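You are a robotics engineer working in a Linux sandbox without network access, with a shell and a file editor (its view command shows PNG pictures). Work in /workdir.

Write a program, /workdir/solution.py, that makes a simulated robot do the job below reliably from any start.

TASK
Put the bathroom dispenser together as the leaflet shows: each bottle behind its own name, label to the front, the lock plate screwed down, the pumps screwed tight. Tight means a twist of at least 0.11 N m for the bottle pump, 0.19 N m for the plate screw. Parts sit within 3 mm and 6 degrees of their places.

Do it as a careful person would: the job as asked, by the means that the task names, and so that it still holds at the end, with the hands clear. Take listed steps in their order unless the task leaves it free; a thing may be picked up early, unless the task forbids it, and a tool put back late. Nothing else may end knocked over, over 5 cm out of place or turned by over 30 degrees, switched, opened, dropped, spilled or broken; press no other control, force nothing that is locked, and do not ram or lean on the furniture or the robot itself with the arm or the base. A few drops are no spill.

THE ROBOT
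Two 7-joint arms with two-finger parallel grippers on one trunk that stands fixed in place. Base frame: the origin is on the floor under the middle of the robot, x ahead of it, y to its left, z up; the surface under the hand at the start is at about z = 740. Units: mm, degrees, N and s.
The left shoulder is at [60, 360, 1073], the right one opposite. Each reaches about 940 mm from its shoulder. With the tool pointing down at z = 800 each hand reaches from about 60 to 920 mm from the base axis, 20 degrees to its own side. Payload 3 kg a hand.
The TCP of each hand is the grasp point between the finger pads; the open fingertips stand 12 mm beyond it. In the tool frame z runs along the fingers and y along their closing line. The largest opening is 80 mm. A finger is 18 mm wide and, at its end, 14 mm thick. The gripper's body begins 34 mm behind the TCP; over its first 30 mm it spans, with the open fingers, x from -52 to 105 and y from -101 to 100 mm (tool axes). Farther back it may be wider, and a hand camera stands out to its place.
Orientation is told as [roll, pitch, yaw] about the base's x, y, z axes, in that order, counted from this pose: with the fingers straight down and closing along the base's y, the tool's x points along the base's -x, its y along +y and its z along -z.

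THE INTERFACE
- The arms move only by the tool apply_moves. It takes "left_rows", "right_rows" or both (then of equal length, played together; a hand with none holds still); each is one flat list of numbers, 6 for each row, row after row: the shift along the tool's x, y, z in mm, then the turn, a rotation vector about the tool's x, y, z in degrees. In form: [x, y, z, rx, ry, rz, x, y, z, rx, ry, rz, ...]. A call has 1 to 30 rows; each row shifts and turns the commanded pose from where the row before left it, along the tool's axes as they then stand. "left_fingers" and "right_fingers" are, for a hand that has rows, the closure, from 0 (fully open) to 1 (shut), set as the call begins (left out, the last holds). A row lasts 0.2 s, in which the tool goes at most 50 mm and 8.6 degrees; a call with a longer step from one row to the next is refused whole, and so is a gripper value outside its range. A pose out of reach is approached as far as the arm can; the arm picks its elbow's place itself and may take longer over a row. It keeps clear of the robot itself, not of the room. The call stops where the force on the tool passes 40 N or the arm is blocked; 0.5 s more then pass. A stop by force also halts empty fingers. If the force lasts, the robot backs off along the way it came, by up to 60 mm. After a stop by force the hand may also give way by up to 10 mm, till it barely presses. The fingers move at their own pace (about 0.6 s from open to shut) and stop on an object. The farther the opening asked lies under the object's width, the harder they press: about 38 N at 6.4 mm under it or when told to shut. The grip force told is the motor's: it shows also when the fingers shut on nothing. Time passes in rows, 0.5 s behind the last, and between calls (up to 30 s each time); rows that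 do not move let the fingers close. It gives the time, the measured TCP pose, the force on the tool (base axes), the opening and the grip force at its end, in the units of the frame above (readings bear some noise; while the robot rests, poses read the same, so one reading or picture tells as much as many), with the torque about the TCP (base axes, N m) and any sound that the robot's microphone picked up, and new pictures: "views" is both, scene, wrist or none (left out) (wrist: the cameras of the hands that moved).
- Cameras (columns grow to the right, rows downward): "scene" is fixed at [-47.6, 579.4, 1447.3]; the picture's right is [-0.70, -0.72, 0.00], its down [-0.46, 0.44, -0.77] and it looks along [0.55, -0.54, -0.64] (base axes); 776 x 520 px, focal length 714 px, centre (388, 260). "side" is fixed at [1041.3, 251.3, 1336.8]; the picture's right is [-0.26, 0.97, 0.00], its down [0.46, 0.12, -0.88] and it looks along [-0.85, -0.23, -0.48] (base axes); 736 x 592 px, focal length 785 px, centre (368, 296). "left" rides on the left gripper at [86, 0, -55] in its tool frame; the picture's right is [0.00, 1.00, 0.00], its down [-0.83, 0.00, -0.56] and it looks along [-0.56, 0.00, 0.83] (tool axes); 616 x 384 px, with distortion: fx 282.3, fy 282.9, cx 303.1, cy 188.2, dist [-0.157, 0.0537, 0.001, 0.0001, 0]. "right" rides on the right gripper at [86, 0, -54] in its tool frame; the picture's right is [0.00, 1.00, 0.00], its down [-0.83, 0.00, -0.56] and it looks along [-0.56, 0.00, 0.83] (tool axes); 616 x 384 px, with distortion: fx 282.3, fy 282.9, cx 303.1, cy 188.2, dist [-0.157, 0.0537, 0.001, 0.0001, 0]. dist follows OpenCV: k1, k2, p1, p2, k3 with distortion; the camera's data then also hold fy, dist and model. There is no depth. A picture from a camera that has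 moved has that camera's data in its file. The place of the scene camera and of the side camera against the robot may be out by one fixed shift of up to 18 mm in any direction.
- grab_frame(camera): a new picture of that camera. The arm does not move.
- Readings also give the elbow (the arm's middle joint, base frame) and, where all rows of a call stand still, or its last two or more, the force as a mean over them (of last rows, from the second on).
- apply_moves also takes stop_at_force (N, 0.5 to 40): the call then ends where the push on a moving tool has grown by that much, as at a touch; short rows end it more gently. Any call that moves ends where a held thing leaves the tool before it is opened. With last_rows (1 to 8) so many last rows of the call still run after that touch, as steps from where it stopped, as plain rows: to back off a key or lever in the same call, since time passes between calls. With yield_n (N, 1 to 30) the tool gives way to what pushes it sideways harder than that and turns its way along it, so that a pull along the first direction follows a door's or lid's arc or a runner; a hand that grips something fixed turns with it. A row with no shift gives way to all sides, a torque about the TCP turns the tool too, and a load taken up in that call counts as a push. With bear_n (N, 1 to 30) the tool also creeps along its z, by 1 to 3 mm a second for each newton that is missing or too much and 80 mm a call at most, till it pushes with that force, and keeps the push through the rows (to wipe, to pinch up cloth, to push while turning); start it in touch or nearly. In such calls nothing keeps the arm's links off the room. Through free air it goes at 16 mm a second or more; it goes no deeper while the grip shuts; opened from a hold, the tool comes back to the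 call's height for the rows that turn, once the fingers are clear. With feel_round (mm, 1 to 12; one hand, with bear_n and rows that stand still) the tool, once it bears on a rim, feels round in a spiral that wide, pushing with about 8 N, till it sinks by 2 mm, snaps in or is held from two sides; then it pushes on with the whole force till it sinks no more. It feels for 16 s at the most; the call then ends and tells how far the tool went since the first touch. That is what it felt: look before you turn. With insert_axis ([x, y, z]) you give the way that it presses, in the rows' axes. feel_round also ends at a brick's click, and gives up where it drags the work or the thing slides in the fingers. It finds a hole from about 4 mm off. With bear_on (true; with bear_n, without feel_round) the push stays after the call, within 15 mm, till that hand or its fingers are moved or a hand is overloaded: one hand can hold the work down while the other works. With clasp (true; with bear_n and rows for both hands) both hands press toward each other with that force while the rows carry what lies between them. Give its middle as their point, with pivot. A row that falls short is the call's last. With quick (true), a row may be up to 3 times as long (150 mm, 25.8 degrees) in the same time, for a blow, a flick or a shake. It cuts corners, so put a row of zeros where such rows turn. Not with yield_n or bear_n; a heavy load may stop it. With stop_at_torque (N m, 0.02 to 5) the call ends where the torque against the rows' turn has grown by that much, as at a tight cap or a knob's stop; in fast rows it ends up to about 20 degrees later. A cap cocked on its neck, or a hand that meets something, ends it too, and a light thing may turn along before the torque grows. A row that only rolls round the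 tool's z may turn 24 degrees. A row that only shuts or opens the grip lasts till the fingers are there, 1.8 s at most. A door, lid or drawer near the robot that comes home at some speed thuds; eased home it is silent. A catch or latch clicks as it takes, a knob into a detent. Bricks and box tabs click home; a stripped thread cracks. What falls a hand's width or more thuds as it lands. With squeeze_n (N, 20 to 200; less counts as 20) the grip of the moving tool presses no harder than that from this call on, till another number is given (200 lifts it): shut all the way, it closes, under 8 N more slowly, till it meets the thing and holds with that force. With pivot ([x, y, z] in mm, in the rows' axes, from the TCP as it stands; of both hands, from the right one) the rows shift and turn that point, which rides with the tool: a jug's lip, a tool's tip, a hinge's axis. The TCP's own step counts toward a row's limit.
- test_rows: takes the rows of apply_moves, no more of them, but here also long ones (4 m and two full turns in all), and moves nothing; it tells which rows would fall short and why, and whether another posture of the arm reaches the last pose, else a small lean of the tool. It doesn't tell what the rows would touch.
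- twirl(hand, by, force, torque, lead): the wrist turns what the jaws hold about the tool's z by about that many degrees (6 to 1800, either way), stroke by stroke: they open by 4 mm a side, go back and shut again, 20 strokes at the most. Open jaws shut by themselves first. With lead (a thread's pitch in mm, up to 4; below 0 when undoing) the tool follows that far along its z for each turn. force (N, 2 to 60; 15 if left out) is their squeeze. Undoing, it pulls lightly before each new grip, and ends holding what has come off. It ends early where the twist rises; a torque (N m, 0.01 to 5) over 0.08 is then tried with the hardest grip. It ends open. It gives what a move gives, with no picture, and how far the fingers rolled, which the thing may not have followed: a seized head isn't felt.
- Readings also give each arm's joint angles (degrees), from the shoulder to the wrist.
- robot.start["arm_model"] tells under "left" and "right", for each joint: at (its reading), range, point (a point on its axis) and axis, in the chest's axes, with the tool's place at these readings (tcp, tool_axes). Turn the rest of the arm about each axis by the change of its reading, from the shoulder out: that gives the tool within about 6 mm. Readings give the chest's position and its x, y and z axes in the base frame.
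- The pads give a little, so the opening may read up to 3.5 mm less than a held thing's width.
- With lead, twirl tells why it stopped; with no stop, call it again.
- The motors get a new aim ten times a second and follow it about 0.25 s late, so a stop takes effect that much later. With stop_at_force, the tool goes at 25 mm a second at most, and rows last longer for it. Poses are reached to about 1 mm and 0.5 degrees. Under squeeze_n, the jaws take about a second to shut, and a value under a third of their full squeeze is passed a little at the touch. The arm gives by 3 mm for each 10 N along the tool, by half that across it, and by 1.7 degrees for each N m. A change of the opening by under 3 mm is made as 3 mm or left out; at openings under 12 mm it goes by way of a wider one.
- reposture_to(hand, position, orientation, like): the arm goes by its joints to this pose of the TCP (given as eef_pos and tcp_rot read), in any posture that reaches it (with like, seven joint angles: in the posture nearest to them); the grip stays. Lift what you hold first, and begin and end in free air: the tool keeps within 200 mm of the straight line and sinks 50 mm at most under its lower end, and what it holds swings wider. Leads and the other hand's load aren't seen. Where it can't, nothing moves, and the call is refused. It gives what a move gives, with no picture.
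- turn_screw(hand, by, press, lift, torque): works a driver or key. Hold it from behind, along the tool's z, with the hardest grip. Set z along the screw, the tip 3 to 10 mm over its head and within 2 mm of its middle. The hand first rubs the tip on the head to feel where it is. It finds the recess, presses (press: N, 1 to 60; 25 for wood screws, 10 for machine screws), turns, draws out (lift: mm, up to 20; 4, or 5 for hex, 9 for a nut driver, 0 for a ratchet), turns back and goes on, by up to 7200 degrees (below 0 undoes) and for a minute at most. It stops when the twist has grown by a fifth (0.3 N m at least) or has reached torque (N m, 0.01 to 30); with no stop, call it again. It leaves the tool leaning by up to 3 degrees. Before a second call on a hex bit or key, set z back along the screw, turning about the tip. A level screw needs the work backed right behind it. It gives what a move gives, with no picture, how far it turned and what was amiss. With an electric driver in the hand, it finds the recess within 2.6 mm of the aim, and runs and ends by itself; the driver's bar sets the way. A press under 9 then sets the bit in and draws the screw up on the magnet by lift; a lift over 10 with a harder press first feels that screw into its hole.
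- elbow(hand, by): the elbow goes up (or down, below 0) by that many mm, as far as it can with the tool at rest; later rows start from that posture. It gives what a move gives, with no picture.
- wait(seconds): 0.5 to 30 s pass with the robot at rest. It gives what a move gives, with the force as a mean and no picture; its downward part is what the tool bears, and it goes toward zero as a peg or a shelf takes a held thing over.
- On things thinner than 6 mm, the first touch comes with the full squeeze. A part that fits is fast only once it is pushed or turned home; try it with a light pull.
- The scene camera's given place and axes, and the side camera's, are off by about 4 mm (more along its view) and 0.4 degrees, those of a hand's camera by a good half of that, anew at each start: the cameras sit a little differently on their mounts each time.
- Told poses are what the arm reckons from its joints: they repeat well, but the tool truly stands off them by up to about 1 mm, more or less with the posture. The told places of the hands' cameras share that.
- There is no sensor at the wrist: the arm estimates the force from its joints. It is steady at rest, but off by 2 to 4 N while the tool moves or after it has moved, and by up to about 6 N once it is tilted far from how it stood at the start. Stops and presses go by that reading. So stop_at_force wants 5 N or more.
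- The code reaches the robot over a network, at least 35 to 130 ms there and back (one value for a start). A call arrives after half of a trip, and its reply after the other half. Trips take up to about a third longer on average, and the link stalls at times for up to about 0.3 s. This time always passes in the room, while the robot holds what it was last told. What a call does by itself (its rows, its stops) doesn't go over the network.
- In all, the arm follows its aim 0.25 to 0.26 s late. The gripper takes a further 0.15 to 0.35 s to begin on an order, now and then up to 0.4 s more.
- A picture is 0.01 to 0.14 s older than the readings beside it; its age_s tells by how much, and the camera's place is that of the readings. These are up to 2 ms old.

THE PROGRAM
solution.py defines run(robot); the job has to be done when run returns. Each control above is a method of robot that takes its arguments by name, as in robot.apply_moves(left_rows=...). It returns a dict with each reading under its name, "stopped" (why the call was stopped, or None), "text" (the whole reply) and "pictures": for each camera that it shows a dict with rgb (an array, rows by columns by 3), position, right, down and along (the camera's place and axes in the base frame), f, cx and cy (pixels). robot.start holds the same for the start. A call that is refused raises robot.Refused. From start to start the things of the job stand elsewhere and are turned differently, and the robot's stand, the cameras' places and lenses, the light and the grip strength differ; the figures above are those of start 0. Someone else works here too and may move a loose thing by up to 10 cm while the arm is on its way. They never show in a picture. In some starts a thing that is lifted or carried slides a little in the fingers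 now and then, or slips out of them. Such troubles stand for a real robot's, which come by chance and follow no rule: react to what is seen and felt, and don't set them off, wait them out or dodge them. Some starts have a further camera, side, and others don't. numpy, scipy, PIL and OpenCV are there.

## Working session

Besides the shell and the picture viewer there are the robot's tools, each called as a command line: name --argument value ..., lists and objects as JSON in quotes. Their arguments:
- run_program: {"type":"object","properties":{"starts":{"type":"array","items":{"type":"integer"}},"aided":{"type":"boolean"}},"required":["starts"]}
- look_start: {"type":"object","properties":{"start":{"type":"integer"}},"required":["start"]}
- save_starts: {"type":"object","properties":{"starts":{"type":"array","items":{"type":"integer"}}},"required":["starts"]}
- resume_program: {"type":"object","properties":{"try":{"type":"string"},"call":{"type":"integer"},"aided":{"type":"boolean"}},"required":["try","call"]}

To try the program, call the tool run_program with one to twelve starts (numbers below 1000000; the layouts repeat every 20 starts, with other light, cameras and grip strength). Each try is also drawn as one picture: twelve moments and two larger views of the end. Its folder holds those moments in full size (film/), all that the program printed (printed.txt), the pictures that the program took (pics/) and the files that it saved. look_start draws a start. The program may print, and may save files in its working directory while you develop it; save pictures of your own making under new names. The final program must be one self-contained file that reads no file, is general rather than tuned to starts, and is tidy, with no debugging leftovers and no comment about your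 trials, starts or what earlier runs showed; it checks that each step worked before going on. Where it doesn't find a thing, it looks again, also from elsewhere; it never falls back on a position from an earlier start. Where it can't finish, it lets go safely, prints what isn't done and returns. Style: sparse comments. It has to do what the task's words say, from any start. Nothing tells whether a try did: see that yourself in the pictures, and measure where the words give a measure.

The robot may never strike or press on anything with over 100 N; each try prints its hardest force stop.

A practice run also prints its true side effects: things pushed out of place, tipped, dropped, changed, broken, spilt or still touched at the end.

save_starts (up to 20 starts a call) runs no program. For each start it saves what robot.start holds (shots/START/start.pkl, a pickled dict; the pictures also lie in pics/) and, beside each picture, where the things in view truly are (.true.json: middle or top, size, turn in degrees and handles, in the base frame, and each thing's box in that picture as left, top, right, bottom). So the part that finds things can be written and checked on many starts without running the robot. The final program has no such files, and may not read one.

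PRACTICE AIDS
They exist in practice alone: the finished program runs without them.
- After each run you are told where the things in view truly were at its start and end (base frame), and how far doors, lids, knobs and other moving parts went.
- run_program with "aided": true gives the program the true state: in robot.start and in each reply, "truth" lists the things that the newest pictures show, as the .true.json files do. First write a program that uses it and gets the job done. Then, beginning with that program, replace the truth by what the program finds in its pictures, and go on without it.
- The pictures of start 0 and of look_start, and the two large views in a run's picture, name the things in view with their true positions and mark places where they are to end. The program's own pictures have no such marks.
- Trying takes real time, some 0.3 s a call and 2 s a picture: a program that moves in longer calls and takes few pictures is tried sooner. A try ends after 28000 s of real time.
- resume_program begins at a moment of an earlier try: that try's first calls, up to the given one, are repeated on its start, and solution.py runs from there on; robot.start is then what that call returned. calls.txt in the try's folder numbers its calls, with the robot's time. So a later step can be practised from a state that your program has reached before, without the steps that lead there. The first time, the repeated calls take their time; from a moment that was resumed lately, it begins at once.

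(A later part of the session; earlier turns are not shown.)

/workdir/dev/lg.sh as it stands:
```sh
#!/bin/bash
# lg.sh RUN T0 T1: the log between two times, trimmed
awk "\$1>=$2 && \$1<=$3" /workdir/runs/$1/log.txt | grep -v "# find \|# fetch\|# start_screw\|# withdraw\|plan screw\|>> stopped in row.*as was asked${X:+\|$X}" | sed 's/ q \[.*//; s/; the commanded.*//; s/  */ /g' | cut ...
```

```bash
cd /workdir; X="settle\| view " W=150 dev/lg.sh 053_start89 660 850 | head -120
```

```text
 660 area screw m1.00 v85 [441.2 94.1 755.2] yaw 125 tilt 78 | err -0.4 -0.3 0.5 tyaw -14 tilt 78
 663 area screw m0.67 v86 [441.2 94.1 755.2] yaw 125 tilt 78 | err -0.4 -0.3 0.5 tyaw -14 tilt 78
 663 area screw m0.67 v86 [441.2 94.1 755.2] yaw 125 tilt 78 | err -0.4 -0.3 0.5 tyaw -14 tilt 78
 665 sink -> False l [440.1 95.3 764.2] [0.0, 12.0, -55.4] F [1.2, -1.2, 1.9] Tz -0.04 w 19.5
 667 close_on -> None l [440.2 95.3 764.3] [0.0, 12.0, -55.4] F [1.2, -1.0, 1.9] Tz -0.03 w 7.8
 667 is_caught -> False l [440.2 95.3 764.3] [0.0, 12.0, -55.4] F [1.2, -1.0, 1.9] Tz -0.03 w 7.8
 668 # hover call 382
 668 low way [440.1 95.7 794.4] [556.2 66.2 842. ] [556.2 66.2 980. ] [616.8 31.2 980. ] [616.8 31.2 913.4]
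 673 >> stopped in row 23 (left hand): the held thing left the tool
 673 PRINT Could not put in the left screw: the left arm was stopped: stopped in row 23 (left hand): the held thing left the tool
 693 fit holder m1.00 v87 [ 613.7 -100.5 750. ] yaw -0.3 tilt 0.0 d [ 1. -0.3 0. ] 0.4 | err -0.3 0.5 2.0 tyaw 0 tilt 0
 693 ===== put in the left screw call 396
 708 # spot screw call 402
 708 fit screw m0.00 v88,89,90 [429. -12.1 770. ] yaw 0.1 tilt 0.0 d [1.3 2.6 0. ] 0.0 | err -120.0 -64.1 9.0 tyaw -140 tilt 78
 708 fit screw m0.33 v88,89,90 [618.5 23.6 885.7] yaw -1.5 tilt 0.0 d [-0.1 1.4 0. ] 0.0 | err 69.5 -28.4 124.7 tyaw -140 tilt 78
 708 area screw m0.38 v88,89,90 [546.1 49.9 766. ] yaw 0 tilt 0 | err -2.9 -2.1 5.0 tyaw -140 tilt 78
 708 area screw m0.88 v88,89,90 [544.7 46.4 755.2] yaw -127 tilt 78 | err 0.4 0.7 0.5 tyaw -140 tilt 78
 717 area screw m0.93 v91 [544.7 46.4 755.2] yaw -127 tilt 78 | err 0.4 0.7 0.5 tyaw -140 tilt 78
 717 # gather screw call 404
 722 # pick screw call 405
 728 area screw m0.93 v92 [543.1 47.4 755.2] yaw -132 tilt 78 | err -0.6 1.2 0.5 tyaw -140 tilt 78
 730 area screw m0.94 v93 [543.6 46.9 755.2] yaw -132 tilt 78 | err -0.1 0.7 0.5 tyaw -140 tilt 78
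 734 sink -> False l [548.9 55.5 765.6] [0.3, 50.1, 98.3] F [0.1, -1.1, 2.5] Tz -0.18 w 32.0
 737 PRINT Could not put in the left screw: the screw was not gripped well.
 757 fit holder m1.00 v94 [ 613.7 -100.4 750. ] yaw -0.3 tilt 0.0 d [-0. 0.1 0. ] 0.0 | err -0.3 0.6 2.0 tyaw 0 tilt 0
 757 ===== put in the left screw call 428
 770 # spot screw call 434
 770 fit screw m0.00 v95,96,97 [429.5 -12.6 770. ] yaw 0.1 tilt 0.0 d [1.8 2.1 0. ] 0.0 | err -119.5 -61.6 9.0 tyaw -123 tilt 78
 770 fit screw m0.17 v95,96,97 [617.7 24.2 885.7] yaw -1.5 tilt 0.0 d [-0.8 1.8 0. ] 0.0 | err 68.7 -24.8 124.7 tyaw -123 tilt 78
 770 area screw m0.90 v95,96,97 [550.2 41.4 755.2] yaw -83 tilt 78 | err 0.3 0.1 0.5 tyaw -123 tilt 78
 779 area screw m0.96 v98 [550.2 41.4 755.2] yaw -83 tilt 78 | err 0.3 0.1 0.5 tyaw -123 tilt 78
 779 # gather screw call 436
 779 # pick screw call 436
 785 area screw m1.00 v99 [550.2 41.9 755.2] yaw -83 tilt 78 | err 0.3 0.6 0.5 tyaw -123 tilt 78
 788 area screw m0.89 v100 [550.7 41.9 755.2] yaw -83 tilt 78 | err 0.8 0.6 0.5 tyaw -123 tilt 78
 790 sink -> False r [549.6 52.9 765.5] [0.0, 50.1, 97.0] F [2.5, -1.3, -1.2] Tz 0.06 w 20.0
 793 PRINT Could not put in the left screw: the screw was not gripped well.
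 810 fit holder m0.99 v101 [ 613.6 -100.7 750. ] yaw -0.3 tilt 0.0 d [-0.1 -0.3 0. ] 0.0 | err -0.4 0.3 2.0 tyaw 0 tilt 0
 810 ===== put in the left screw call 457
 822 # spot screw call 463
 822 fit screw m0.00 v102,103,104 [431.4 -15.4 770. ] yaw 0.1 tilt 0.0 d [ 3.7 -0.7 0. ] 0.0 | err -119.6 -62.4 9.0 tyaw -120 tilt 78
 822 fit screw m0.26 v102,103,104 [620.5 23.3 885.7] yaw -1.5 tilt 0.0 d [2.1 1.3 0. ] 0.0 | err 69.5 -23.7 124.7 tyaw -120 tilt 78
 822 area screw m0.36 v102,103,104 [551.3 42.1 766. ] yaw 0 tilt 0 | err 0.3 -4.9 5.0 tyaw -120 tilt 78
 822 area screw m0.93 v102,103,104 [551.8 39.1 755.2] yaw -84 tilt 78 | err -0.0 -0.1 0.5 tyaw -120 tilt 78
 829 area screw m0.98 v105 [552. 39.7 755.2] yaw -79 tilt 78 | err -0.5 0.4 0.5 tyaw -120 tilt 78
 829 # gather screw call 465
 829 # pick screw call 465
 834 area screw m0.99 v106 [552. 39.7 755.2] yaw -79 tilt 78 | err -0.5 0.4 0.5 tyaw -120 tilt 78
 836 area screw m0.83 v107 [551.3 39.6 755.2] yaw -84 tilt 78 | err -0.5 0.4 0.5 tyaw -120 tilt 78
 841 sink -> False r [548.9 50.7 765.8] [0.0, 50.0, 120.9] F [1.5, -0.4, -0.7] Tz 0.08 w 26.3
 844 PRINT Could not put in the left screw: the screw was not gripped well.
```

```bash
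cd /workdir; grep -n "" runs/053_start89/log.txt | awk -F: '$0 ~ / (73[3-7]|79[0-3]|84[1-4]|89[0-4]|9[67][0-9]|103[0-4]) /' | cut -c1-170 | head -40; X="settle\| view \|fit " W=130 dev/lg.sh 053_start89 845 1200 | head -70; sed -n 1,30p runs/053_start89/calls.txt | cut -c1-200 | head -3; ls runs/053_start89
```

```text
437: 734   sink -> False l [548.9  55.5 765.6] [0.3, 50.1, 98.3] F [0.1, -1.1, 2.5] Tz -0.18 w 32.0
438: 737 PRINT Could not put in the left screw: the screw was not gripped well.
463: 790   sink -> False r [549.6  52.9 765.5] [0.0, 50.1, 97.0] F [2.5, -1.3, -1.2] Tz 0.06 w 20.0
464: 793 PRINT Could not put in the left screw: the screw was not gripped well.
490: 841   sink -> False r [548.9  50.7 765.8] [0.0, 50.0, 120.9] F [1.5, -0.4, -0.7] Tz 0.08 w 26.3
491: 844 PRINT Could not put in the left screw: the screw was not gripped well.
516: 891   sink -> False r [549.8  47.5 765.8] [0.0, 50.0, 142.3] F [3.0, -0.4, 1.0] Tz 0.1 w 25.5
517: 894 PRINT Could not put in the left screw: the screw was not gripped well.
554: 964  view 123 right [551.6  44.5 933.1] [-0.1, 50.1, 169.0] q [ 21  23  27 119 -88  48 -56] elb [ 224 -257 1336]
555: 964   area screw      m0.99 v123 [561.2  39.2 755.2] yaw -36 tilt 78 | err  -0.1  -0.2   0.5 tyaw 154 tilt 78
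556: 966  view 124 right [551.8  44.2 783.7] [-0.1, 50.1, 169.0] q [  26   42   21  112 -103   50  -41] elb [ 287 -214 1258]
557: 966   area screw      m0.74 v124 [560.3  38.7 755.2] yaw -41 tilt 78 | err  -0.6  -0.2   0.5 tyaw 154 tilt 78
558: 967   settle -> None r [551.1  44.4 783.9] [-0.1, 50.1, 163.8] F [1.6, -0.3, 1.3] Tz 0.23 w 26.0
559: 969   sink -> False r [551.8  44.5 765.6] [-0.1, 50.2, 163.9] F [1.8, 0.2, 1.0] Tz 0.16 w 26.0
560: 972 PRINT Could not put in the left screw: the screw was not gripped well.
 861 ===== put in the left screw call 489
 873 # spot screw call 495
 873 area screw m0.94 v109,110,111 [557.4 39.5 755.2] yaw -53 tilt 78 | err -0.3 0.7 0.5 tyaw 163 tilt 78
 881 area screw m0.88 v112 [557.4 39.5 755.2] yaw -53 tilt 78 | err -0.3 0.7 0.5 tyaw 163 tilt 78
 881 # gather screw call 497
 881 # pick screw call 497
 886 area screw m0.99 v113 [556.9 39.1 755.2] yaw -58 tilt 78 | err -0.3 0.7 0.5 tyaw 163 tilt 78
 888 area screw m0.78 v114 [555.8 38.7 755.2] yaw -63 tilt 78 | err -0.8 0.7 0.5 tyaw 163 tilt 78
 891 sink -> False r [549.8 47.5 765.8] [0.0, 50.0, 142.3] F [3.0, -0.4, 1.0] Tz 0.1 w 25.5
 894 PRINT Could not put in the left screw: the screw was not gripped well.
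 912 ===== put in the left screw call 518
 924 # spot screw call 524
 924 area screw m0.90 v116,117,118 [560.8 39.2 755.2] yaw -41 tilt 78 | err -0.1 0.3 0.5 tyaw 154 tilt 78
 931 area screw m0.88 v119 [561.2 40.2 755.2] yaw -36 tilt 78 | err -0.1 0.8 0.5 tyaw 154 tilt 78
 931 # gather screw call 526
 931 # pick screw call 526
 938 area screw m0.00 v120 [561.2 40.2 755.2] yaw -36 tilt 78 | err -0.1 0.8 0.5 tyaw 154 tilt 78
 938 area screw m0.00 v120 [561.2 40.2 755.2] yaw -36 tilt 78 | err -0.1 0.8 0.5 tyaw 154 tilt 78
 938 PRINT Could not put in the left screw: the screw is not where it was.
 952 ===== put in the left screw call 541
 955 area screw m0.94 v122 [561.2 39.2 755.2] yaw -36 tilt 78 | err -0.1 -0.2 0.5 tyaw 154 tilt 78
 955 # gather screw call 543
 955 # pick screw call 543
 964 area screw m0.99 v123 [561.2 39.2 755.2] yaw -36 tilt 78 | err -0.1 -0.2 0.5 tyaw 154 tilt 78
 966 area screw m0.74 v124 [560.3 38.7 755.2] yaw -41 tilt 78 | err -0.6 -0.2 0.5 tyaw 154 tilt 78
 969 sink -> False r [551.8 44.5 765.6] [-0.1, 50.2, 163.9] F [1.8, 0.2, 1.0] Tz 0.16 w 26.0
 972 PRINT Could not put in the left screw: the screw was not gripped well.
 990 ===== put in the left screw call 565
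1002 # spot screw call 571
1002 area screw m0.94 v126,127,128 [562.3 41.6 755.2] yaw -14 tilt 78 | err -0.3 0.5 0.5 tyaw 177 tilt 78
1011 area screw m0.87 v129 [562.3 41.6 755.2] yaw -14 tilt 78 | err -0.3 0.5 0.5 tyaw 177 tilt 78
1011 # gather screw call 573
1014 # pick screw call 574
1024 @ elbow left [-70. -44. 104. 137. -29. 0. -89.] 1285.8 -> [-103. -17. 138. 130. -85. 26. -52.] 1357.9
1025 area screw m0.98 v130 [562.3 41.1 755.2] yaw -14 tilt 78 | err -0.3 -0.0 0.5 tyaw 177 tilt 78
1027 area screw m0.68 v131 [562.3 41.1 755.2] yaw -14 tilt 78 | err -0.3 -0.0 0.5 tyaw 177 tilt 78
1027 area screw m0.68 v131 [562.3 41.1 755.2] yaw -14 tilt 78 | err -0.3 -0.0 0.5 tyaw 177 tilt 78
1031 sink -> False l [552.1 42.5 765.5] [-0.4, 49.8, -169.2] F [1.4, -2.5, 4.2] Tz -0.07 w 25.5
1034 PRINT Could not put in the left screw: the screw was not gripped well.
1050 @ unwind left [-93. -6. 131. 133. -79. 32. -63.] -> [-28. -30. 0. 145. -0. 64. -28.] [ 400. 540. 1090.]
1056 ===== put in the left screw call 599
1066 @ elbow right [ -14. 50. 68. 95. -49. 70. -115.] 1252.9 -> [ 16. 28. 25. 98. -14. 56. -134.] 1315.1
1070 # spot screw call 606
1070 area screw m0.33 v133,134,135 [559.2 43.5 766. ] yaw 0 tilt 0 | err 1.2 -0.5 5.0 tyaw -180 tilt 78
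1070 area screw m0.92 v133,134,135 [565.2 43. 755.2] yaw -12 tilt 78 | err -0.4 0.6 0.5 tyaw -180 tilt 78
1078 area screw m0.90 v136 [565.2 42.5 755.2] yaw -12 tilt 78 | err -0.4 0.1 0.5 tyaw -180 tilt 78
1078 # gather screw call 608
1082 # pick screw call 609
1087 area screw m0.00 v137 [565.2 42.5 755.2] yaw -12 tilt 78 | err -0.4 0.1 0.5 tyaw -180 tilt 78
1087 area screw m0.00 v137 [565.2 42.5 755.2] yaw -12 tilt 78 | err -0.4 0.1 0.5 tyaw -180 tilt 78
1087 PRINT Could not put in the left screw: the screw is not where it was.
1104 ===== put in the left screw call 624
1108 area screw m0.95 v139 [565.2 42.5 755.2] yaw -12 tilt 78 | err -0.4 0.1 0.5 tyaw -180 tilt 78
1108 # gather screw call 626
1108 # pick screw call 626
1114 area screw m0.00 v140 [565.2 42.5 755.2] yaw -12 tilt 78 | err -0.4 0.1 0.5 tyaw -180 tilt 78
1114 area screw m0.00 v140 [565.2 42.5 755.2] yaw -12 tilt 78 | err -0.4 0.1 0.5 tyaw -180 tilt 78
1116 area screw m0.42 v141 [558.1 45.6 755.2] yaw -27 tilt 78 | err -6.9 5.1 0.5 tyaw -180 tilt 78
1116 area screw m0.42 v141 [558.1 45.6 755.2] yaw -27 tilt 78 | err -6.9 5.1 0.5 tyaw -180 tilt 78
1121 sink -> False r [559.2 42.9 765.6] [0.1, -30.0, -36.9] F [1.2, -1.2, 0.9] Tz 0.15 w 25.5
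1123 close_on -> None r [559.3 42.9 765.8] [0.1, -30.0, -36.9] F [1.3, -1.2, 0.9] Tz 0.16 w 8.3
1123 is_caught -> False r [559.3 42.9 765.8] [0.1, -30.0, -36.9] F [1.3, -1.2, 0.9] Tz 0.16 w 8.3
1124 # shed right call 638
1124 # shed right call 638
1124 low way [559.3 42.8 795.8] [467.4 140.4 795.7] [467.4 140.4 795.7] [467.4 140.4 795.7] [467.4 140.4 784. ]
1131 sink -> True r [467.5 140.5 765.5] [0.0, 0.2, -0.1] F [0.3, 0.1, 0.0] Tz 0.11 w 8.1
1154 # spot screw call 651
1154 area screw m0.30 v142,143,144 [460.4 139.9 766. ] yaw 0 tilt 0 | err 3.4 0.9 5.0 tyaw -121 tilt 78
1154 area screw m0.94 v142,143,144 [464.1 141.7 755.2] yaw 19 tilt 78 | err -0.3 0.2 0.5 tyaw -121 tilt 78
1158 area screw m0.96 v145 [464.1 141.2 755.2] yaw 19 tilt 78 | err -0.3 -0.3 0.5 tyaw -121 tilt 78
1 2.8 s apply_moves
2 5.2 s apply_moves
3 8.8 s apply_moves
calls.txt
film
film.png
fits.pkl
log.txt
pics
printed.txt
solution.py
state000.pkl
state038.pkl
state081.pkl
state1050.pkl
state1077.pkl
state1108.pkl
state1162.pkl
state1251.pkl
state1306.pkl
state1336.pkl
state1391.pkl
state149.pkl
state183.pkl
state196.pkl
state226.pkl
state254.pkl
state293.pkl
state369.pkl
state396.pkl
state428.pkl
state457.pkl
state489.pkl
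state518.pkl
state541.pkl
state565.pkl
state599.pkl
state624.pkl
state691.pkl
state804.pkl
state860.pkl
state887.pkl
state944.pkl
state959.pkl
v001.pkl
v001.png
v002.pkl
v002.png
v003.pkl
v003.png
v004.pkl
v004.png
v005.pkl
v005.png
v006.pkl
v006.png
v007.pkl
v007.png
v008.pkl
v008.png
v009.pkl
v009.png
v010.pkl
v010.png
v011.pkl
v011.png
v012.pkl
v012.png
v013.pkl
v013.png
v014.pkl
v014.png
v015.pkl
v015.png
v016.pkl
v016.png
v017.pkl
v017.png
v018.pkl
v018.png
v019.pkl
v019.png
v020.pkl
v020.png
v021.pkl
v021.png
v022.pkl
v022.png
v023.pkl
v023.png
v024.pkl
v024.png
v025.pkl
v025.png
v026.pkl
v026.png
v027.pkl
v027.png
v028.pkl
v028.png
v029.pkl
v029.png
v030.pkl
v030.png
v031.pkl
v031.png
v032.pkl
v032.png
v033.pkl
v033.png
v034.pkl
v034.png
v035.pkl
v035.png
v036.pkl
v036.png
v037.pkl
v037.png
v038.pkl
v038.png
v039.pkl
v039.png
v040.pkl
v040.png
v041.pkl
v041.png
v042.pkl
v042.png
v043.pkl
v043.png
v044.pkl
v044.png
v045.pkl
v045.png
v046.pkl
v046.png
v047.pkl
v047.png
v048.pkl
v048.png
v049.pkl
v049.png
v050.pkl
v050.png
v051.pkl
v051.png
v052.pkl
v052.png
v053.pkl
v053.png
v054.pkl
v054.png
v055.pkl
v055.png
v056.pkl
v056.png
v057.pkl
v057.png
v058.pkl
v058.png
v059.pkl
v059.png
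v060.pkl
v060.png
v061.pkl
v061.png
v062.pkl
v062.png
v063.pkl
v063.png
v064.pkl
v064.png
v065.pkl
v065.png
v066.pkl
v066.png
v067.pkl
v067.png
v068.pkl
v068.png
v069.pkl
v069.png
v070.pkl
v070.png
v071.pkl
v071.png
v072.pkl
v072.png
v073.pkl
v073.png
v074.pkl
v074.png
v075.pkl
v075.png
v076.pkl
v076.png
v077.pkl
v077.png
v078.pkl
v078.png
v079.pkl
v079.png
v080.pkl
v080.png
v081.pkl
v081.png
v082.pkl
v082.png
v083.pkl
v083.png
v084.pkl
v084.png
v085.pkl
v085.png
v086.pkl
v086.png
v087.pkl
v087.png
v088.pkl
v088.png
v089.pkl
v089.png
v090.pkl
v090.png
v091.pkl
v091.png
v092.pkl
v092.png
v093.pkl
v093.png
v094.pkl
v094.png
v095.pkl
v095.png
v096.pkl
v096.png
v097.pkl
v097.png
v098.pkl
v098.png
v099.pkl
v099.png
v100.pkl
v100.png
v101.pkl
v101.png
v102.pkl
v102.png
v103.pkl
v103.png
v104.pkl
v104.png
v105.pkl
v105.png
v106.pkl
v106.png
v107.pkl
v107.png
v108.pkl
v108.png
v109.pkl
v109.png
v110.pkl
v110.png
v111.pkl
v111.png
v112.pkl
v112.png
v113.pkl
v113.png
v114.pkl
v114.png
v115.pkl
v115.png
v116.pkl
v116.png
v117.pkl
v117.png
v118.pkl
v118.png
v119.pkl
v119.png
v120.pkl
v120.png
v121.pkl
v121.png
v122.pkl
v122.png
v123.pkl
v123.png
v124.pkl
v124.png
v125.pkl
v125.png
v126.pkl
v126.png
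v127.pkl
v127.png
v128.pkl
v128.png
v129.pkl
v129.png
v130.pkl
v130.png
v131.pkl
v131.png
v132.pkl
v132.png
v133.pkl
v133.png
v134.pkl
v134.png
v135.pkl
v135.png
v136.pkl
v136.png
v137.pkl
v137.png
v138.pkl
v138.png
v139.pkl
v139.png
v140.pkl
v140.png
v141.pkl
v141.png
v142.pkl
v142.png
v143.pkl
v143.png
v144.pkl
v144.png
v145.pkl
v145.png
v146.pkl
v146.png
v147.pkl
v147.png
v148.pkl
v148.png
v149.pkl
v149.png
v150.pkl
v150.png
v151.pkl
v151.png
v152.pkl
v152.png
v153.pkl
v153.png
v154.pkl
v154.png
v155.pkl
v155.png
v156.pkl
v156.png
v157.pkl
v157.png
v158.pkl
v158.png
v159.pkl
v159.png
v160.pkl
v160.png
v161.pkl
v161.png
v162.pkl
v162.png
v163.pkl
v163.png
v164.pkl
v164.png
v165.pkl
v165.png
v166.pkl
v166.png
v167.pkl
v167.png
v168.pkl
v168.png
v169.pkl
v169.png
v170.pkl
v170.png
v171.pkl
v171.png
v172.pkl
v172.png
v173.pkl
v173.png
v174.pkl
v174.png
v175.pkl
v175.png
v176.pkl
v176.png
v177.pkl
v177.png
v178.pkl
v178.png
v179.pkl
v179.png
v180.pkl
v180.png
v181.pkl
v181.png
v182.pkl
v182.png
v183.pkl
v183.png
v184.pkl
v184.png
v185.pkl
v185.png
v186.pkl
v186.png
v187.pkl
v187.png
v188.pkl
v188.png
v189.pkl
v189.png
v190.pkl
v190.png
v191.pkl
v191.png
v192.pkl
v192.png
v193.pkl
v193.png
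v194.pkl
v194.png
v195.pkl
v195.png
v196.pkl
v196.png
v197.pkl
v197.png
v198.pkl
v198.png
v199.pkl
v199.png
v200.pkl
v200.png
v201.pkl
v201.png
v202.pkl
v202.png
v203.pkl
v203.png
v204.pkl
v204.png
v205.pkl
v205.png
v206.pkl
v206.png
v207.pkl
v207.png
v208.pkl
v208.png
v209.pkl
v209.png
v210.pkl
v210.png
v211.pkl
v211.png
v212.pkl
v212.png
v213.pkl
v213.png
v214.pkl
v214.png
v215.pkl
v215.png
v216.pkl
v216.png
v217.pkl
v217.png
v218.pkl
v218.png
v219.pkl
v219.png
v220.pkl
v220.png
v221.pkl
v221.png
v222.pkl
v222.png
v223.pkl
v223.png
v224.pkl
v224.png
v225.pkl
v225.png
v226.pkl
v226.png
v227.pkl
v227.png
v228.pkl
v228.png
v229.pkl
v229.png
v230.pkl
v230.png
v231.pkl
v231.png
v232.pkl
v232.png
v233.pkl
v233.png
v234.pkl
v234.png
v235.pkl
v235.png
v236.pkl
v236.png
v237.pkl
v237.png
v238.pkl
v238.png
v239.pkl
v239.png
v240.pkl
v240.png
v241.pkl
v241.png
v242.pkl
v242.png
v243.pkl
v243.png
v244.pkl
v244.png
v245.pkl
v245.png
v246.pkl
v246.png
v247.pkl
v247.png
v248.pkl
v248.png
v249.pkl
v249.png
v250.pkl
v250.png
v251.pkl
v251.png
v252.pkl
v252.png
v253.pkl
v253.png
v254.pkl
v254.png
v255.pkl
v255.png
v256.pkl
v256.png
v257.pkl
v257.png
v258.pkl
v258.png
```

```bash
cd /workdir; sed -n 1,356p dev/src/c_shapes.py | grep -n "SCREW\|FINGER\|def gripper" -A0 | cut -c1-200; sed -n '/^def gripper/,/^$/p' dev/src/c_shapes.py
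```

```text
207:FINGERTIP = 12.0
208:FINGER_ENDS = lattice((-9.5, 9.5), (-25, 25), FINGERTIP)
--
217:def gripper(opening, whole=True):
--
220:        solids.append(block((-9.5, 9.5), (side * inner, side * (inner + 14.5)), (-8, FINGERTIP)))
--
232:SCREW_HOLES = ((-100, 85), (-100, 145))
--
330:SCREW_LENGTH, SCREW_HEAD, SCREW_LOOSE = 16.0, 4.0, 8.7
331:SCREW_PITCH = 0.8
332:SCREW = Model(
333:    [rod([(-SCREW_HEAD, 4.5), (-0.6, 4.5), (0, 4)], "steel"),
334:     rod([(-SCREW_LENGTH, 1.6), (1 - SCREW_LENGTH, 2.3), (-SCREW_HEAD, 2.3)], "steel", STEEL)],
--
340:             for tilt, height, yaws in ((LEVEL, SCREW_LENGTH, (0, 90)), (spin(Y * 78), 5.2, range(0, 360, 12)))],
def gripper(opening, whole=True):
    solids, inner = [], opening / 2
    for side in (1, -1):
        solids.append(block((-9.5, 9.5), (side * inner, side * (inner + 14.5)), (-8, FINGERTIP)))
        solids.append(Solid(np.vstack([lattice((-10, 10), (side * inner, side * (inner + 15)), -4),
                                       lattice((-11, 11), (side * (inner + 6), side * (inner + 29)), -34)])))
    return Model(solids + [PALM] + HAND_BODY * whole, spacing=10.0)
```

```bash
cd /workdir; X="settle\| view \|is_caught" W=135 dev/lg.sh 053_start83 1100 1300 | head -70; grep -i "screwdriver" runs/053_start83/printed.txt | tail -2 | cut -c1-200
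```

```text
1104 fit screwdrive m0.75 v107 [ 365.9 -35.5 1102.9] yaw 115.0 tilt 150.0 d [ 0.7 -1.2 -1.5] 0.8 HELD | err -2.5 2.2 -1.4 tyaw 30 tilt 
1108 sink -> False r [ 410.1 -123.6 1053.6] [-2.2, -60.0, 117.5] F [1.0, -1.2, 0.8] Tz 0.24 w 50.0
1109 fit screwdrive m0.67 v108 [ 366.4 -36.5 1102.7] yaw 115.0 tilt 150.0 d [ 0.5 -1. -0.2] 0.1 HELD | err -2.1 1.2 -1.7 tyaw 30 tilt 5
1109 fit screwdrive m0.69 v108 [ 366.2 -36.2 1102.7] yaw 115.0 tilt 149.9 d [ 0.2 -0.7 5.9] 0.0 HELD | err -2.3 1.5 -1.6 tyaw 30 tilt 5
1112 sink -> False r [ 389.2 -78.5 1023.5] [-2.2, -60.0, 117.5] F [0.3, -2.1, 0.6] Tz -0.01 w 50.0
1114 close_on -> None r [ 389.3 -78.5 1023.5] [-2.2, -60.0, 117.5] F [0.3, -2.0, 0.5] Tz 0.0 w 26.2
1123 # hover call 700
1127 fit screwdrive m0.72 v109 [277.5 -7.6 792. ] yaw -89.5 tilt 93.7 d [-0.2 0.7 0.5] 0.9 HELD | err 0.5 0.6 -3.6 tyaw 2 tilt 2
1127 fit screwdrive m0.77 v109 [277.6 -8.4 789.2] yaw -89.6 tilt 91.5 d [-0.2 -0.1 3.7] 1.4 HELD | err 0.3 -0.3 -2.4 tyaw 2 tilt 2
1132 fit screwdrive m0.43 v110 [277.5 -1.6 784.8] yaw -89.2 tilt 94.8 d [0.1 5.3 0.7] 2.0 HELD | err 0.8 8.7 11.3 tyaw 2 tilt 12
1132 fit screwdrive m0.53 v110 [277.4 -4.5 775.7] yaw -89.1 tilt 93.2 d [ 0. 2.5 -2.4] 0.6 HELD | err 1.0 5.7 5.1 tyaw 2 tilt 12
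1132 fit screwdrive m0.62 v110 [277.5 -6.5 772.8] yaw -88.8 tilt 97.5 d [0.1 0.5 0.6] 4.8 HELD | err 1.6 4.4 -5.5 tyaw 2 tilt 12
1133 >> stopped in row 1 (right hand): the held thing left the tool
1133 PRINT Could not put the screwdriver back: the right arm was stopped: stopped in row 1 (right hand): the held thing left the tool
1151 fit holder m0.69 v111 [463.3 -50.8 749.9] yaw -0.4 tilt 0.0 d [ 0.5 -0.9 0. ] 0.3 | err 0.3 -0.8 1.9 tyaw 0 tilt 0
1151 ===== put the screwdriver back call 721
1151 # return_driver call 721
1162 # spot screwdriver call 727
1162 fit screwdrive m0.71 v112,113,114 [270.4 -8.9 766.7] yaw -87.2 tilt 92.8 d [0.3 0.9 0. ] 0.2 | err 1.3 1.3 -3.3 tyaw 2 tilt 22
1162 fit screwdrive m0.73 v112,113,114 [270.5 -8.9 767.2] yaw -87.3 tilt 93.0 d [ 2.5 0.4 -0.5] 6.7 | err 1.3 1.4 -3.2 tyaw 2 tilt 22
1162 fit screwdrive m0.76 v112,113,114 [270.4 -8.8 767.6] yaw -87.2 tilt 93.6 d [ -2.6 0.5 -15.4] 16.2 | err 1.4 1.5 -3.8 tyaw 2 tilt 2
1174 fit screwdrive m0.74 v115 [270.2 -8.9 766.7] yaw -86.9 tilt 92.8 d [-0.2 0. 0. ] 0.3 | err 1.6 1.4 -3.3 tyaw 2 tilt 22
1174 # pick screwdriver call 729
1180 fit screwdrive m0.81 v116 [270.2 -8.2 766.7] yaw -87.1 tilt 92.8 d [0. 0.7 0. ] 0.2 | err 1.3 2.0 -3.3 tyaw 2 tilt 22
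1182 fit screwdrive m0.79 v117 [270. -8.6 766.7] yaw -86.7 tilt 92.8 d [-0.2 -0.3 0. ] 0.4 | err 1.8 1.7 -3.3 tyaw 2 tilt 22
1187 sink -> False r [ 275.3 -100.2 765.2] [-0.3, 17.1, 93.4] F [0.7, 0.1, 0.4] Tz 0.07 w 50.0
1189 close_on -> None r [ 275.3 -100.3 765.2] [-0.3, 17.1, 93.4] F [0.8, 0.2, 0.4] Tz 0.08 w 26.6
1190 # hover call 741
1190 low way [ 275.2 -100.1 780.2] [277.4 -99.4 780.2] [277.4 -99.4 790.2] [277.4 -99.4 790.2] [277.4 -99.4 790.2]
1193 fit screwdrive m0.71 v118 [277.2 -2.1 800.3] yaw -89.9 tilt 102.1 d [-0.3 5.5 8.4] 9.3 HELD | err 1.4 9.1 -12.1 tyaw -1 tilt 22
1197 fit screwdrive m0.68 v119 [276.2 -10. 787. ] yaw -89.4 tilt 95.1 d [-0.1 -1.9 5.6] 2.3 HELD | err 1.3 5.4 -11.0 tyaw -1 tilt 24
1203 sink -> True r [ 277.6 -102.9 765.2] [0.0, 28.5, 90.4] F [-1.0, 1.9, 0.8] Tz 0.01 w 26.6
1203 lower -> -5.2 r [ 277.6 -102.9 765.2] [0.0, 28.5, 90.4] F [-1.0, 1.9, 0.8] Tz 0.01 w 26.6
1203 PRINT Could not put the screwdriver back: the screwdriver does not come to rest in its place.
1212 # find_load call 757
1212 fit screwdrive m0.66 v120 [276.7 -4.2 965.3] yaw -89.9 tilt 94.4 d [-0.2 2.3 -0. ] 1.4 HELD | err 0.9 8.1 -12.5 tyaw -3 tilt 22
1212 fit screwdrive m0.68 v120 [276.8 -2.4 964.8] yaw -89.8 tilt 95.6 d [-0.1 4.1 5.5] 2.6 HELD | err 1.0 10.1 -15.1 tyaw -3 tilt 22
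1220 fit holder m0.98 v121 [462.4 -50.2 749.9] yaw -0.0 tilt 0.0 d [-0.9 0.6 0. ] 0.4 | err -0.6 -0.2 1.9 tyaw 0 tilt 0
1220 ===== put the screwdriver back call 761
1220 # return_driver call 761
1220 # hover call 761
1229 fit screwdrive m0.62 v122 [278.1 -7.9 792.5] yaw -90.2 tilt 92.7 d [ 0.1 -0.5 0.4] 0.2 HELD | err 0.8 7.2 -12.3 tyaw -3 tilt 22
1233 fit screwdrive m0.69 v123 [277. -7.9 781.8] yaw -89.9 tilt 92.6 d [ 0.2 -0.3 0.3] 0.2 HELD | err 0.3 7.2 -11.8 tyaw -2 tilt 22
1239 sink -> False r [ 279.2 -104.3 765.3] [0.1, 29.5, 90.8] F [0.4, -2.1, 3.7] Tz 0.05 w 26.6
1239 lower -> -6.2 r [ 279.2 -104.3 765.3] [0.1, 29.5, 90.8] F [0.4, -2.1, 3.7] Tz 0.05 w 26.6
1239 PRINT Could not put the screwdriver back: the screwdriver does not come to rest in its place.
1248 # find_load call 778
1248 fit screwdrive m0.69 v124 [277.1 -6.5 967.3] yaw -89.8 tilt 93.9 d [0.1 0.7 0.5] 0.9 HELD | err 0.4 7.7 -12.7 tyaw -2 tilt 22
1256 fit holder m0.98 v125 [462.4 -50.2 749.9] yaw -0.0 tilt 0.0 d [ 0. -0. 0.] 0.0 | err -0.6 -0.2 1.9 tyaw 0 tilt 0
1256 # return_driver call 782
1256 # hover call 782
1265 fit screwdrive m0.70 v126 [277.2 -7. 792.9] yaw -90.2 tilt 92.9 d [ 0.1 -0.6 1. ] 0.3 HELD | err -0.1 7.1 -12.2 tyaw -3 tilt 22
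1268 fit screwdrive m0.68 v127 [277. -7.3 782. ] yaw -89.8 tilt 92.7 d [ 0.2 -0.1 -0.2] 0.3 HELD | err 0.3 6.8 -11.7 tyaw -2 tilt 22
1268 fit screwdrive m0.72 v127 [277. -5.9 778.4] yaw -89.8 tilt 91.6 d [0.2 1.3 2.2] 1.3 HELD | err 0.4 8.2 -13.5 tyaw -2 tilt 22
1273 sink -> True r [ 278.8 -104.4 766.2] [-0.1, 30.8, 91.0] F [-0.7, -0.8, 1.2] Tz 0.31 w 26.6
1273 lower -> -6.2 r [ 278.8 -104.4 766.2] [-0.1, 30.8, 91.0] F [-0.7, -0.8, 1.2] Tz 0.31 w 26.6
1273 PRINT Could not take stock: the screwdriver does not come to rest in its place.
1282 # find_load call 797
1283 fit screwdrive m0.76 v128 [277.7 -6.9 964.2] yaw -89.7 tilt 92.2 d [ 0.1 0.6 -1.5] 0.5 HELD | err 0.2 7.2 -12.8 tyaw -2 tilt 22
1290 fit holder m0.98 v129 [462.7 -50.1 749.9] yaw 0.0 tilt 0.0 d [0.3 0.1 0. ] 0.0 | err -0.3 -0.1 1.9 tyaw 0 tilt 0
1290 ===== put the screwdriver back call 801
1290 # return_driver call 801
1290 # hover call 801
1299 fit screwdrive m0.65 v130 [277.5 -6.5 799.2] yaw -89.1 tilt 96.9 d [0.4 0.1 6. ] 4.0 HELD | err 1.0 9.2 -13.9 tyaw 1 tilt 19
1299 fit screwdrive m0.66 v130 [277.5 -4.7 798. ] yaw -89.1 tilt 97.7 d [0.4 1.9 4.8] 4.8 HELD | err 1.0 11.2 -16.6 tyaw 1 tilt 19
Could not put the screwdriver back: the screwdriver does not come to rest in its place.
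Could not take stock: the screwdriver does not come to rest in its place.
```

```bash
cd /workdir; X="settle\| view \|is_caught\|fit holder" W=135 dev/lg.sh 053_start84 770 800 | head -20;  X="settle\| view \|is_caught\|fit holder" W=135 dev/lg.sh 053_start84 860 1065 | awk '!/fit screwdrive/ || (++n % 3 == 1)' | head -50
```

```text
 786 >> stopped in row 1 (right hand): the force on the tool passed its limit at 40 N (the readings are from after the stop); the comma
 788 >> stopped in row 1 (right hand): the force on the tool passed its limit at 40 N (the readings are from after the stop); the comma
 793 fit lock plate m0.98 v75 [461.8 0.5 871.7] yaw -0.7 tilt 0.0 d [-0.7 -1.3 0. ] 0.4 | err -0.2 -0.5 -0.8 tyaw -1 tilt 0
 798 sink -> True r [ 460.4 -121. 893.3] [0.0, -0.2, 168.5] F [-1.4, -0.8, 0.3] Tz 0.22 w 0.0
 800 proud -0.2 | err -0.8 0.5 -1.5 tyaw -68 tilt 0
 800 ===== tighten the right screw call 512
 800 # tighten_screw call 512
 800 # take_driver screw call 512
 862 @ unwind left [-138. 59. 125. 142. -45. 84. 11.] -> [-28. -30. 0. 145. -0. 64. -28.] [ 400. 540. 1090.]
 862 low way [ 377.3 -83.2 1007.7] [382.9 -60.5 975.9] [382.9 -60.5 975.9] [347.9 0.1 975.9] [347.9 0.1 967.9]
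 870 fit screwdrive m0.75 v81 [346.8 -0. 993.3] yaw 79.3 tilt 179.6 d [-0.2 0.2 0.3] 0.3 HELD | err 0.2 3.5 1.3 tyaw -7 tilt 86
 870 low way [347.7 0. 967.8] [401.7 -75.7 957.4] [ 401.7 -75.7 1095.4] [ 462.3 -110.7 1095.4] [ 462.3 -110.7 1072.4]
 873 >> stopped in row 11 (right hand): the held thing left the tool
 873 PRINT Could not tighten the right screw: the right arm was stopped: stopped in row 11 (right hand): the held thing left the tool
 889 ===== tighten the right screw call 558
 889 # tighten_screw call 558
 889 # take_driver screw call 558
 901 # spot screwdriver call 564
 901 fit screwdrive m0.71 v83,84,85 [437.8 -93. 951.3] yaw -80.8 tilt 169.0 d [-9. 3.1 -1.8] 55.3 | err 0.3 3.4 1.2 tyaw -99 tilt 90
 913 # shift screwdriver call 566
 913 # pick screwdriver call 566
 950 fit screwdrive m0.44 v87 [437.4 -93.4 951.3] yaw -25.7 tilt 169.0 d [-0.5 0.1 0. ] 0.6 | err -0.1 3.1 1.2 tyaw -99 tilt 90
 950 PRINT Could not tighten the right screw: the screwdriver is not where it was.
 966 ===== tighten the right screw call 581
 966 # tighten_screw call 581
 966 # take_driver screw call 581
 988 # spot screwdriver call 591
 988 fit screwdrive m0.07 v91,92,93 [ 248.2 -214.5 766.5] yaw -146.2 tilt 92.8 d [ 2.4 -2.5 0. ] 2.2 | err -256.4 -183.2 -88.5 tyaw -99
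1013 # spot screwdriver call 597
1013 fit screwdrive m0.10 v94,95,96 [ 256. -133.6 766.5] yaw -124.9 tilt 92.8 d [1.4 1.5 0. ] 1.1 | err -222.3 -129.2 -88.5 tyaw -98 ti
1013 fit screwdrive m0.44 v94,95,96 [438.3 -93.1 951.6] yaw 137.4 tilt 171.2 d [10.3 -3.3 -1.5] 34.6 | err 5.8 4.3 0.8 tyaw -98 tilt 89
1035 # spot screwdriver call 603
1035 fit screwdrive m0.29 v97,98,99 [ 234.3 -135.2 766.5] yaw 105.3 tilt 92.8 d [-9.1 12.9 0. ] 3.3 | err -212.6 51.1 -88.5 tyaw -98 ti
1061 # spot screwdriver call 610
1061 fit screwdrive m0.21 v100,101,102 [556.7 87. 913. ] yaw -163.4 tilt 90.9 d [ 4.5 -8.3 -4.5] 4.9 | err 38.9 145.8 61.5 tyaw -98 til
1061 PRINT Could not tighten the right screw: the screwdriver was not found.
```

```bash
cd /workdir; sed -n '/^DRIVER/,/^$/p' dev/src/c_shapes.py; grep -n "^FLAT\|^SLID\|^ASKEW\|^IN_OTHER\|^GOOD\|^NEAR\|^WIDE" dev/src/*.py | cut -c1-200
```

```text
DRIVER_TIP = vec(0, 0, 204)
DRIVER = Model(
    [Solid(rod(profile).corners * (0.94, 1, 1), *look) for profile, *look in (
        ([(0, 9), (4, 14.3), (11, 16.5), (17.5, 16.7)], "yellow"), ([(17.5, 16.7), (48, 16.5), (78, 13)], "dark", -1),
        ([(78, 13), (96, 13.5), (102, 10.5), (105.5, 7.5)], "yellow"))]
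    + [rod([(105.5, 2.7), (197.5, 2.7), (DRIVER_TIP[2], 0.3)], "grey")],
    spots=[("yellow", 0.4, lattice(0, (-8, 0, 8), (6, 13))), ("yellow", 0.4, lattice(0, (-6, 0, 6), (86, 98))),
           ("dark", 0.4, lattice(0, (-8, 8), (32, 50, 68))), ("grey", 0.3, lattice(0, 0, np.arange(115, 200, 12))),
           ("dark", -0.3, lattice(0, (-24, 24), (32, 50, 68)))],
    stances=[Stance(spin(Y * 92.8), 16.8, range(0, 360, 3))],
    grasps=[Grasp((Z * 26, spin(Z * roll)), 56, 31.8) for roll in (90, 270)],
    sides=[Side(92, 50, 27, (0, 20, -20), 1)], squeeze=60, spacing=4.0)
dev/src/c_shapes.py:50:FLAT = vec(20, 20, 0, 0, 0, 20)
dev/src/c_shapes.py:52:ASKEW = vec(20, 20, 8, 8, 8, 20)
dev/src/c_shapes.py:54:SLID = vec(3, 0.2, 3, 0.2, 4, 0.3)
dev/src/c_shapes.py:55:IN_OTHER_HAND = vec(4, 3, 4, 0.5, 4, 0.5)
dev/src/d_vision.py:9:GOOD_MATCH, SURE_MATCH = 0.45, 0.72
dev/src/d_vision.py:11:NEAR, WIDE = (6, 4, 3, 2, 2), (12, 9, 6, 4, 3, 2, 2)
```

```bash
cd /workdir; grep -v " view " runs/053_start84/log.txt | awk '$1>=762 && $1<=792' | cut -c1-230 | head -24; X="settle\| view \|is_caught\|fit holder" W=125 dev/lg.sh 053_start84 1062 1600 | awk '!/fit screwdrive/ || (++n % 5 == 1)' | grep -v "=====\|# take_driver\|# tighten_screw\|low way\|# hover" | head -75
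```

```text
 771   settle -> None r [ 460.8 -120.7  890.1] [0.1, 0.2, 168.8] F [0.2, 0.1, 0.1] Tz 0.15 w 19.8
 781   settle -> None r [ 461.3 -120.9  889.6] [0.1, -0.1, 168.7] F [0.3, -1.1, -0.1] Tz 0.19 w 19.8
 786    >> stopped in row 1 (right hand): the force on the tool passed its limit at 40 N (the readings are from after the stop); the commande
 788    >> stopped in row 1 (right hand): the force on the tool passed its limit at 40 N (the readings are from after the stop); the commande
1103 # spot screwdriver call 628
1103 fit screwdrive m0.12 v104,105,106 [ 254.2 -216.8 766.5] yaw -152.5 tilt 92.8 d [ 4.4 -0.8 0. ] 0.5 | err -207.1 -115.9 -
1128 # spot screwdriver call 634
1128 fit screwdrive m0.46 v107,108,109 [256.7 -5.4 933.5] yaw 168.3 tilt 113.1 d [ 23.8 -10.7 5.7] 16.3 | err -206.2 161.6 13
1150 # spot screwdriver call 640
1163 # shift screwdriver call 642
1179 # pick screwdriver call 643
1184 fit screwdrive m0.68 v114 [ 337. -247.3 766.5] yaw 69.1 tilt 92.8 d [-1.9 -1.2 0. ] 1.0 | err 2.3 -4.1 -1.5 tyaw 162 til
1192 sink -> False l [ 369.6 -161.9 765.8] [-0.1, -2.7, -106.4] F [-1.1, 0.2, 1.2] Tz 0.02 w 40.0
1193 close_on -> None l [ 369.7 -162. 766. ] [-0.1, -2.7, -106.4] F [-0.6, 0.0, 1.2] Tz 0.04 w 23.4
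1194 # set_down left call 655
1202 sink -> False l [287.9 -51.5 769.4] [0.1, -3.0, -89.8] F [0.1, 0.6, -0.3] Tz 0.07 w 23.4
1203 sink -> True l [288.1 -51.3 766.2] [0.1, -3.0, -89.8] F [0.4, 0.8, 1.6] Tz 0.07 w 23.4
1203 lower -> 0.7 l [288.1 -51.3 766.2] [0.1, -3.0, -89.8] F [0.4, 0.8, 1.6] Tz 0.07 w 23.4
1215 @ elbow left [ -5. 46. 77. 112. -42. 78. -150.] 1280.0 -> [ 24. 19. 39. 114. -12. 65. -170.] 1350.1
1219 # spot screwdriver call 668
1238 fit screwdrive m0.61 v119 [ 282.8 -140.8 768.8] yaw 87.7 tilt 92.8 d [-1.6 -0.6 0. ] 0.3 | err 2.8 -1.0 0.8 tyaw -179 ti
1238 # pick screwdriver call 672
1248 sink -> False r [286.3 -49. 765.3] [-0.3, 22.9, 88.0] F [-0.7, -1.4, -0.3] Tz 0.0 w 49.9
1250 close_on -> None r [286.1 -49. 765.4] [-0.3, 22.9, 88.0] F [-1.3, -1.1, -0.1] Tz -0.01 w 23.4
1251 # hand_over screwdriver call 682
1271 sink -> False l [ 380. 125. 1058.4] [39.7, 0.2, -179.8] F [-1.1, -0.4, 0.2] Tz 0.16 w 56.0
1272 fit screwdrive m0.70 v123 [ 382. 102.9 1030.8] yaw 90.4 tilt 140.7 d [ 1.3 -0.4 5.8] 0.3 HELD | err -0.2 4.3 5.9 tyaw 6 
1276 sink -> False l [ 381.5 87.5 1011.9] [39.5, -0.3, -179.8] F [-2.2, -0.6, 1.7] Tz 0.11 w 56.0
1277 close_on -> None l [ 381.5 87.4 1012. ] [39.5, -0.3, -179.8] F [-2.1, -0.8, 1.7] Tz 0.11 w 30.9
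1299 PRINT Could not tighten the right screw: the screwdriver slipped in the fingers.
1307 # find_load call 706
1331 @ nudge 0.10
1332 @ nudge 0.07
1334 @ nudge 0.05
1335 @ nudge 0.03
1336 fit lock plate m1.00 v128 [462.4 1.6 871.7] yaw -0.6 tilt 0.0 d [1.5 0.9 0. ] 0.7 | err -0.6 0.6 -0.8 tyaw -1 tilt 0
1336 fit screw m0.33 v128 [ 463.3 -119.8 880.7] yaw -0.6 tilt 0.0 d [2.1 0.5 0. ] 0.0 | err 2.3 2.2 -1.3 tyaw -68 tilt 0
1340 fit lock plate m1.00 v129 [462.7 1.5 871.7] yaw -0.6 tilt 0.0 d [ 0.3 -0.1 0. ] 0.0 | err -0.3 0.5 -0.8 tyaw -1 tilt 0
1340 fit screw m0.99 v129 [ 460.2 -121.4 880.7] yaw -0.6 tilt 0.0 d [-1.3 -0.9 0. ] 0.0 | err -0.8 0.6 -1.3 tyaw -68 tilt 0
1351 @ drive l False idle 0.06 | err -0.8 0.6 -1.3 tyaw -68 tilt 0
1359 fit lock plate m1.00 v130 [462.5 1.7 871.7] yaw -0.6 tilt 0.0 d [-0.2 0.2 0. ] 0.0 | err -0.5 0.7 -0.8 tyaw -1 tilt 0
1359 fit screw m0.95 v130 [ 460.4 -121.3 880.7] yaw -0.6 tilt 0.0 d [0.4 0. 0. ] 0.0 | err -0.6 0.7 -0.3 tyaw -93 tilt 0
1371 >> stopped in row 30 (left hand): the force on the tool passed its limit at 40 N (the readings are from after the stop);
1372 @ nudge 0.11
1373 @ nudge 0.04
1374 @ nudge 0.08
1376 @ nudge 0.04
1377 @ nudge 0.05
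1377 @ drive l False idle 0.06 | err -0.6 0.7 -0.3 tyaw -93 tilt 0
1385 fit lock plate m1.00 v131 [462.5 1.3 871.7] yaw -0.6 tilt 0.0 d [ 0. -0.4 0. ] 0.0 | err -0.5 0.3 -0.8 tyaw -1 tilt 0
1385 fit screw m0.82 v131 [ 460.5 -121.6 880.7] yaw -0.6 tilt 0.0 d [-0. 0. 0.] 0.0 | err -0.5 0.4 -0.3 tyaw -105 tilt 0
1397 >> stopped in row 27 (left hand): the torque grew by the amount asked
1398 @ nudge 0.33
1399 @ nudge 0.48
1399 @ drive l True idle 0.06 | err -0.5 0.4 -0.3 tyaw -105 tilt 0
1411 @ elbow left [-29. -38. 76. 137. 42. 63. 38.] 1334.9 -> [ 2. -12. 49. 139. 13. 51. 59.] 1393.1
1412 fit screwdrive m0.33 v132 [346.4 -1. 992.9] yaw -72.3 tilt 176.9 d [-0.4 -0.1 -0.6] 2.8 HELD | err 6.4 2.3 -12.9 tyaw -7
1419 @ nudge 0.03
1420 @ nudge -0.02
1421 @ nudge -0.02
1422 @ nudge 0.04
1423 fit lock plate m1.00 v133 [463.3 0.4 871.7] yaw -0.5 tilt 0.0 d [ 0.7 -0.8 0. ] 0.1 | err 0.3 -0.6 -0.8 tyaw -1 tilt 0
1423 fit screw m1.00 v133 [463.2 121.9 880.7] yaw -0.5 tilt 0.0 d [-1.1 -0.6 0. ] 0.0 | err -0.8 -0.1 -0.3 tyaw 118 tilt 0
1428 fit lock plate m1.00 v134 [463.4 0.5 871.7] yaw -0.5 tilt 0.0 d [0.2 0.1 0. ] 0.0 | err 0.4 -0.5 -0.8 tyaw -1 tilt 0
1428 fit screw m1.00 v134 [463.1 121.9 880.7] yaw -0.5 tilt 0.0 d [-0.3 0. 0. ] 0.0 | err -0.9 -0.1 -0.3 tyaw 118 tilt 0
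1435 >> stopped in row 4 (left hand): the torque grew by the amount asked
1436 @ nudge 0.12
1437 @ nudge 0.11
1438 @ nudge 0.08
1439 @ nudge 0.12
1440 @ nudge 0.12
1447 >> stopped in row 20 (left hand): the torque grew by the amount asked
1448 @ nudge -0.11
1449 @ nudge 0.35
1450 @ nudge 0.36
1450 @ drive l True idle 0.01 | err -0.9 -0.1 -0.3 tyaw 118 tilt 0
1454 # return_driver call 791
1454 # hand_over screwdriver call 791
1468 sink -> False r [ 399.5 -117.5 1006. ] [-0.6, -60.7, 115.1] F [1.3, -2.0, 1.8] Tz 0.07 w 49.9
```

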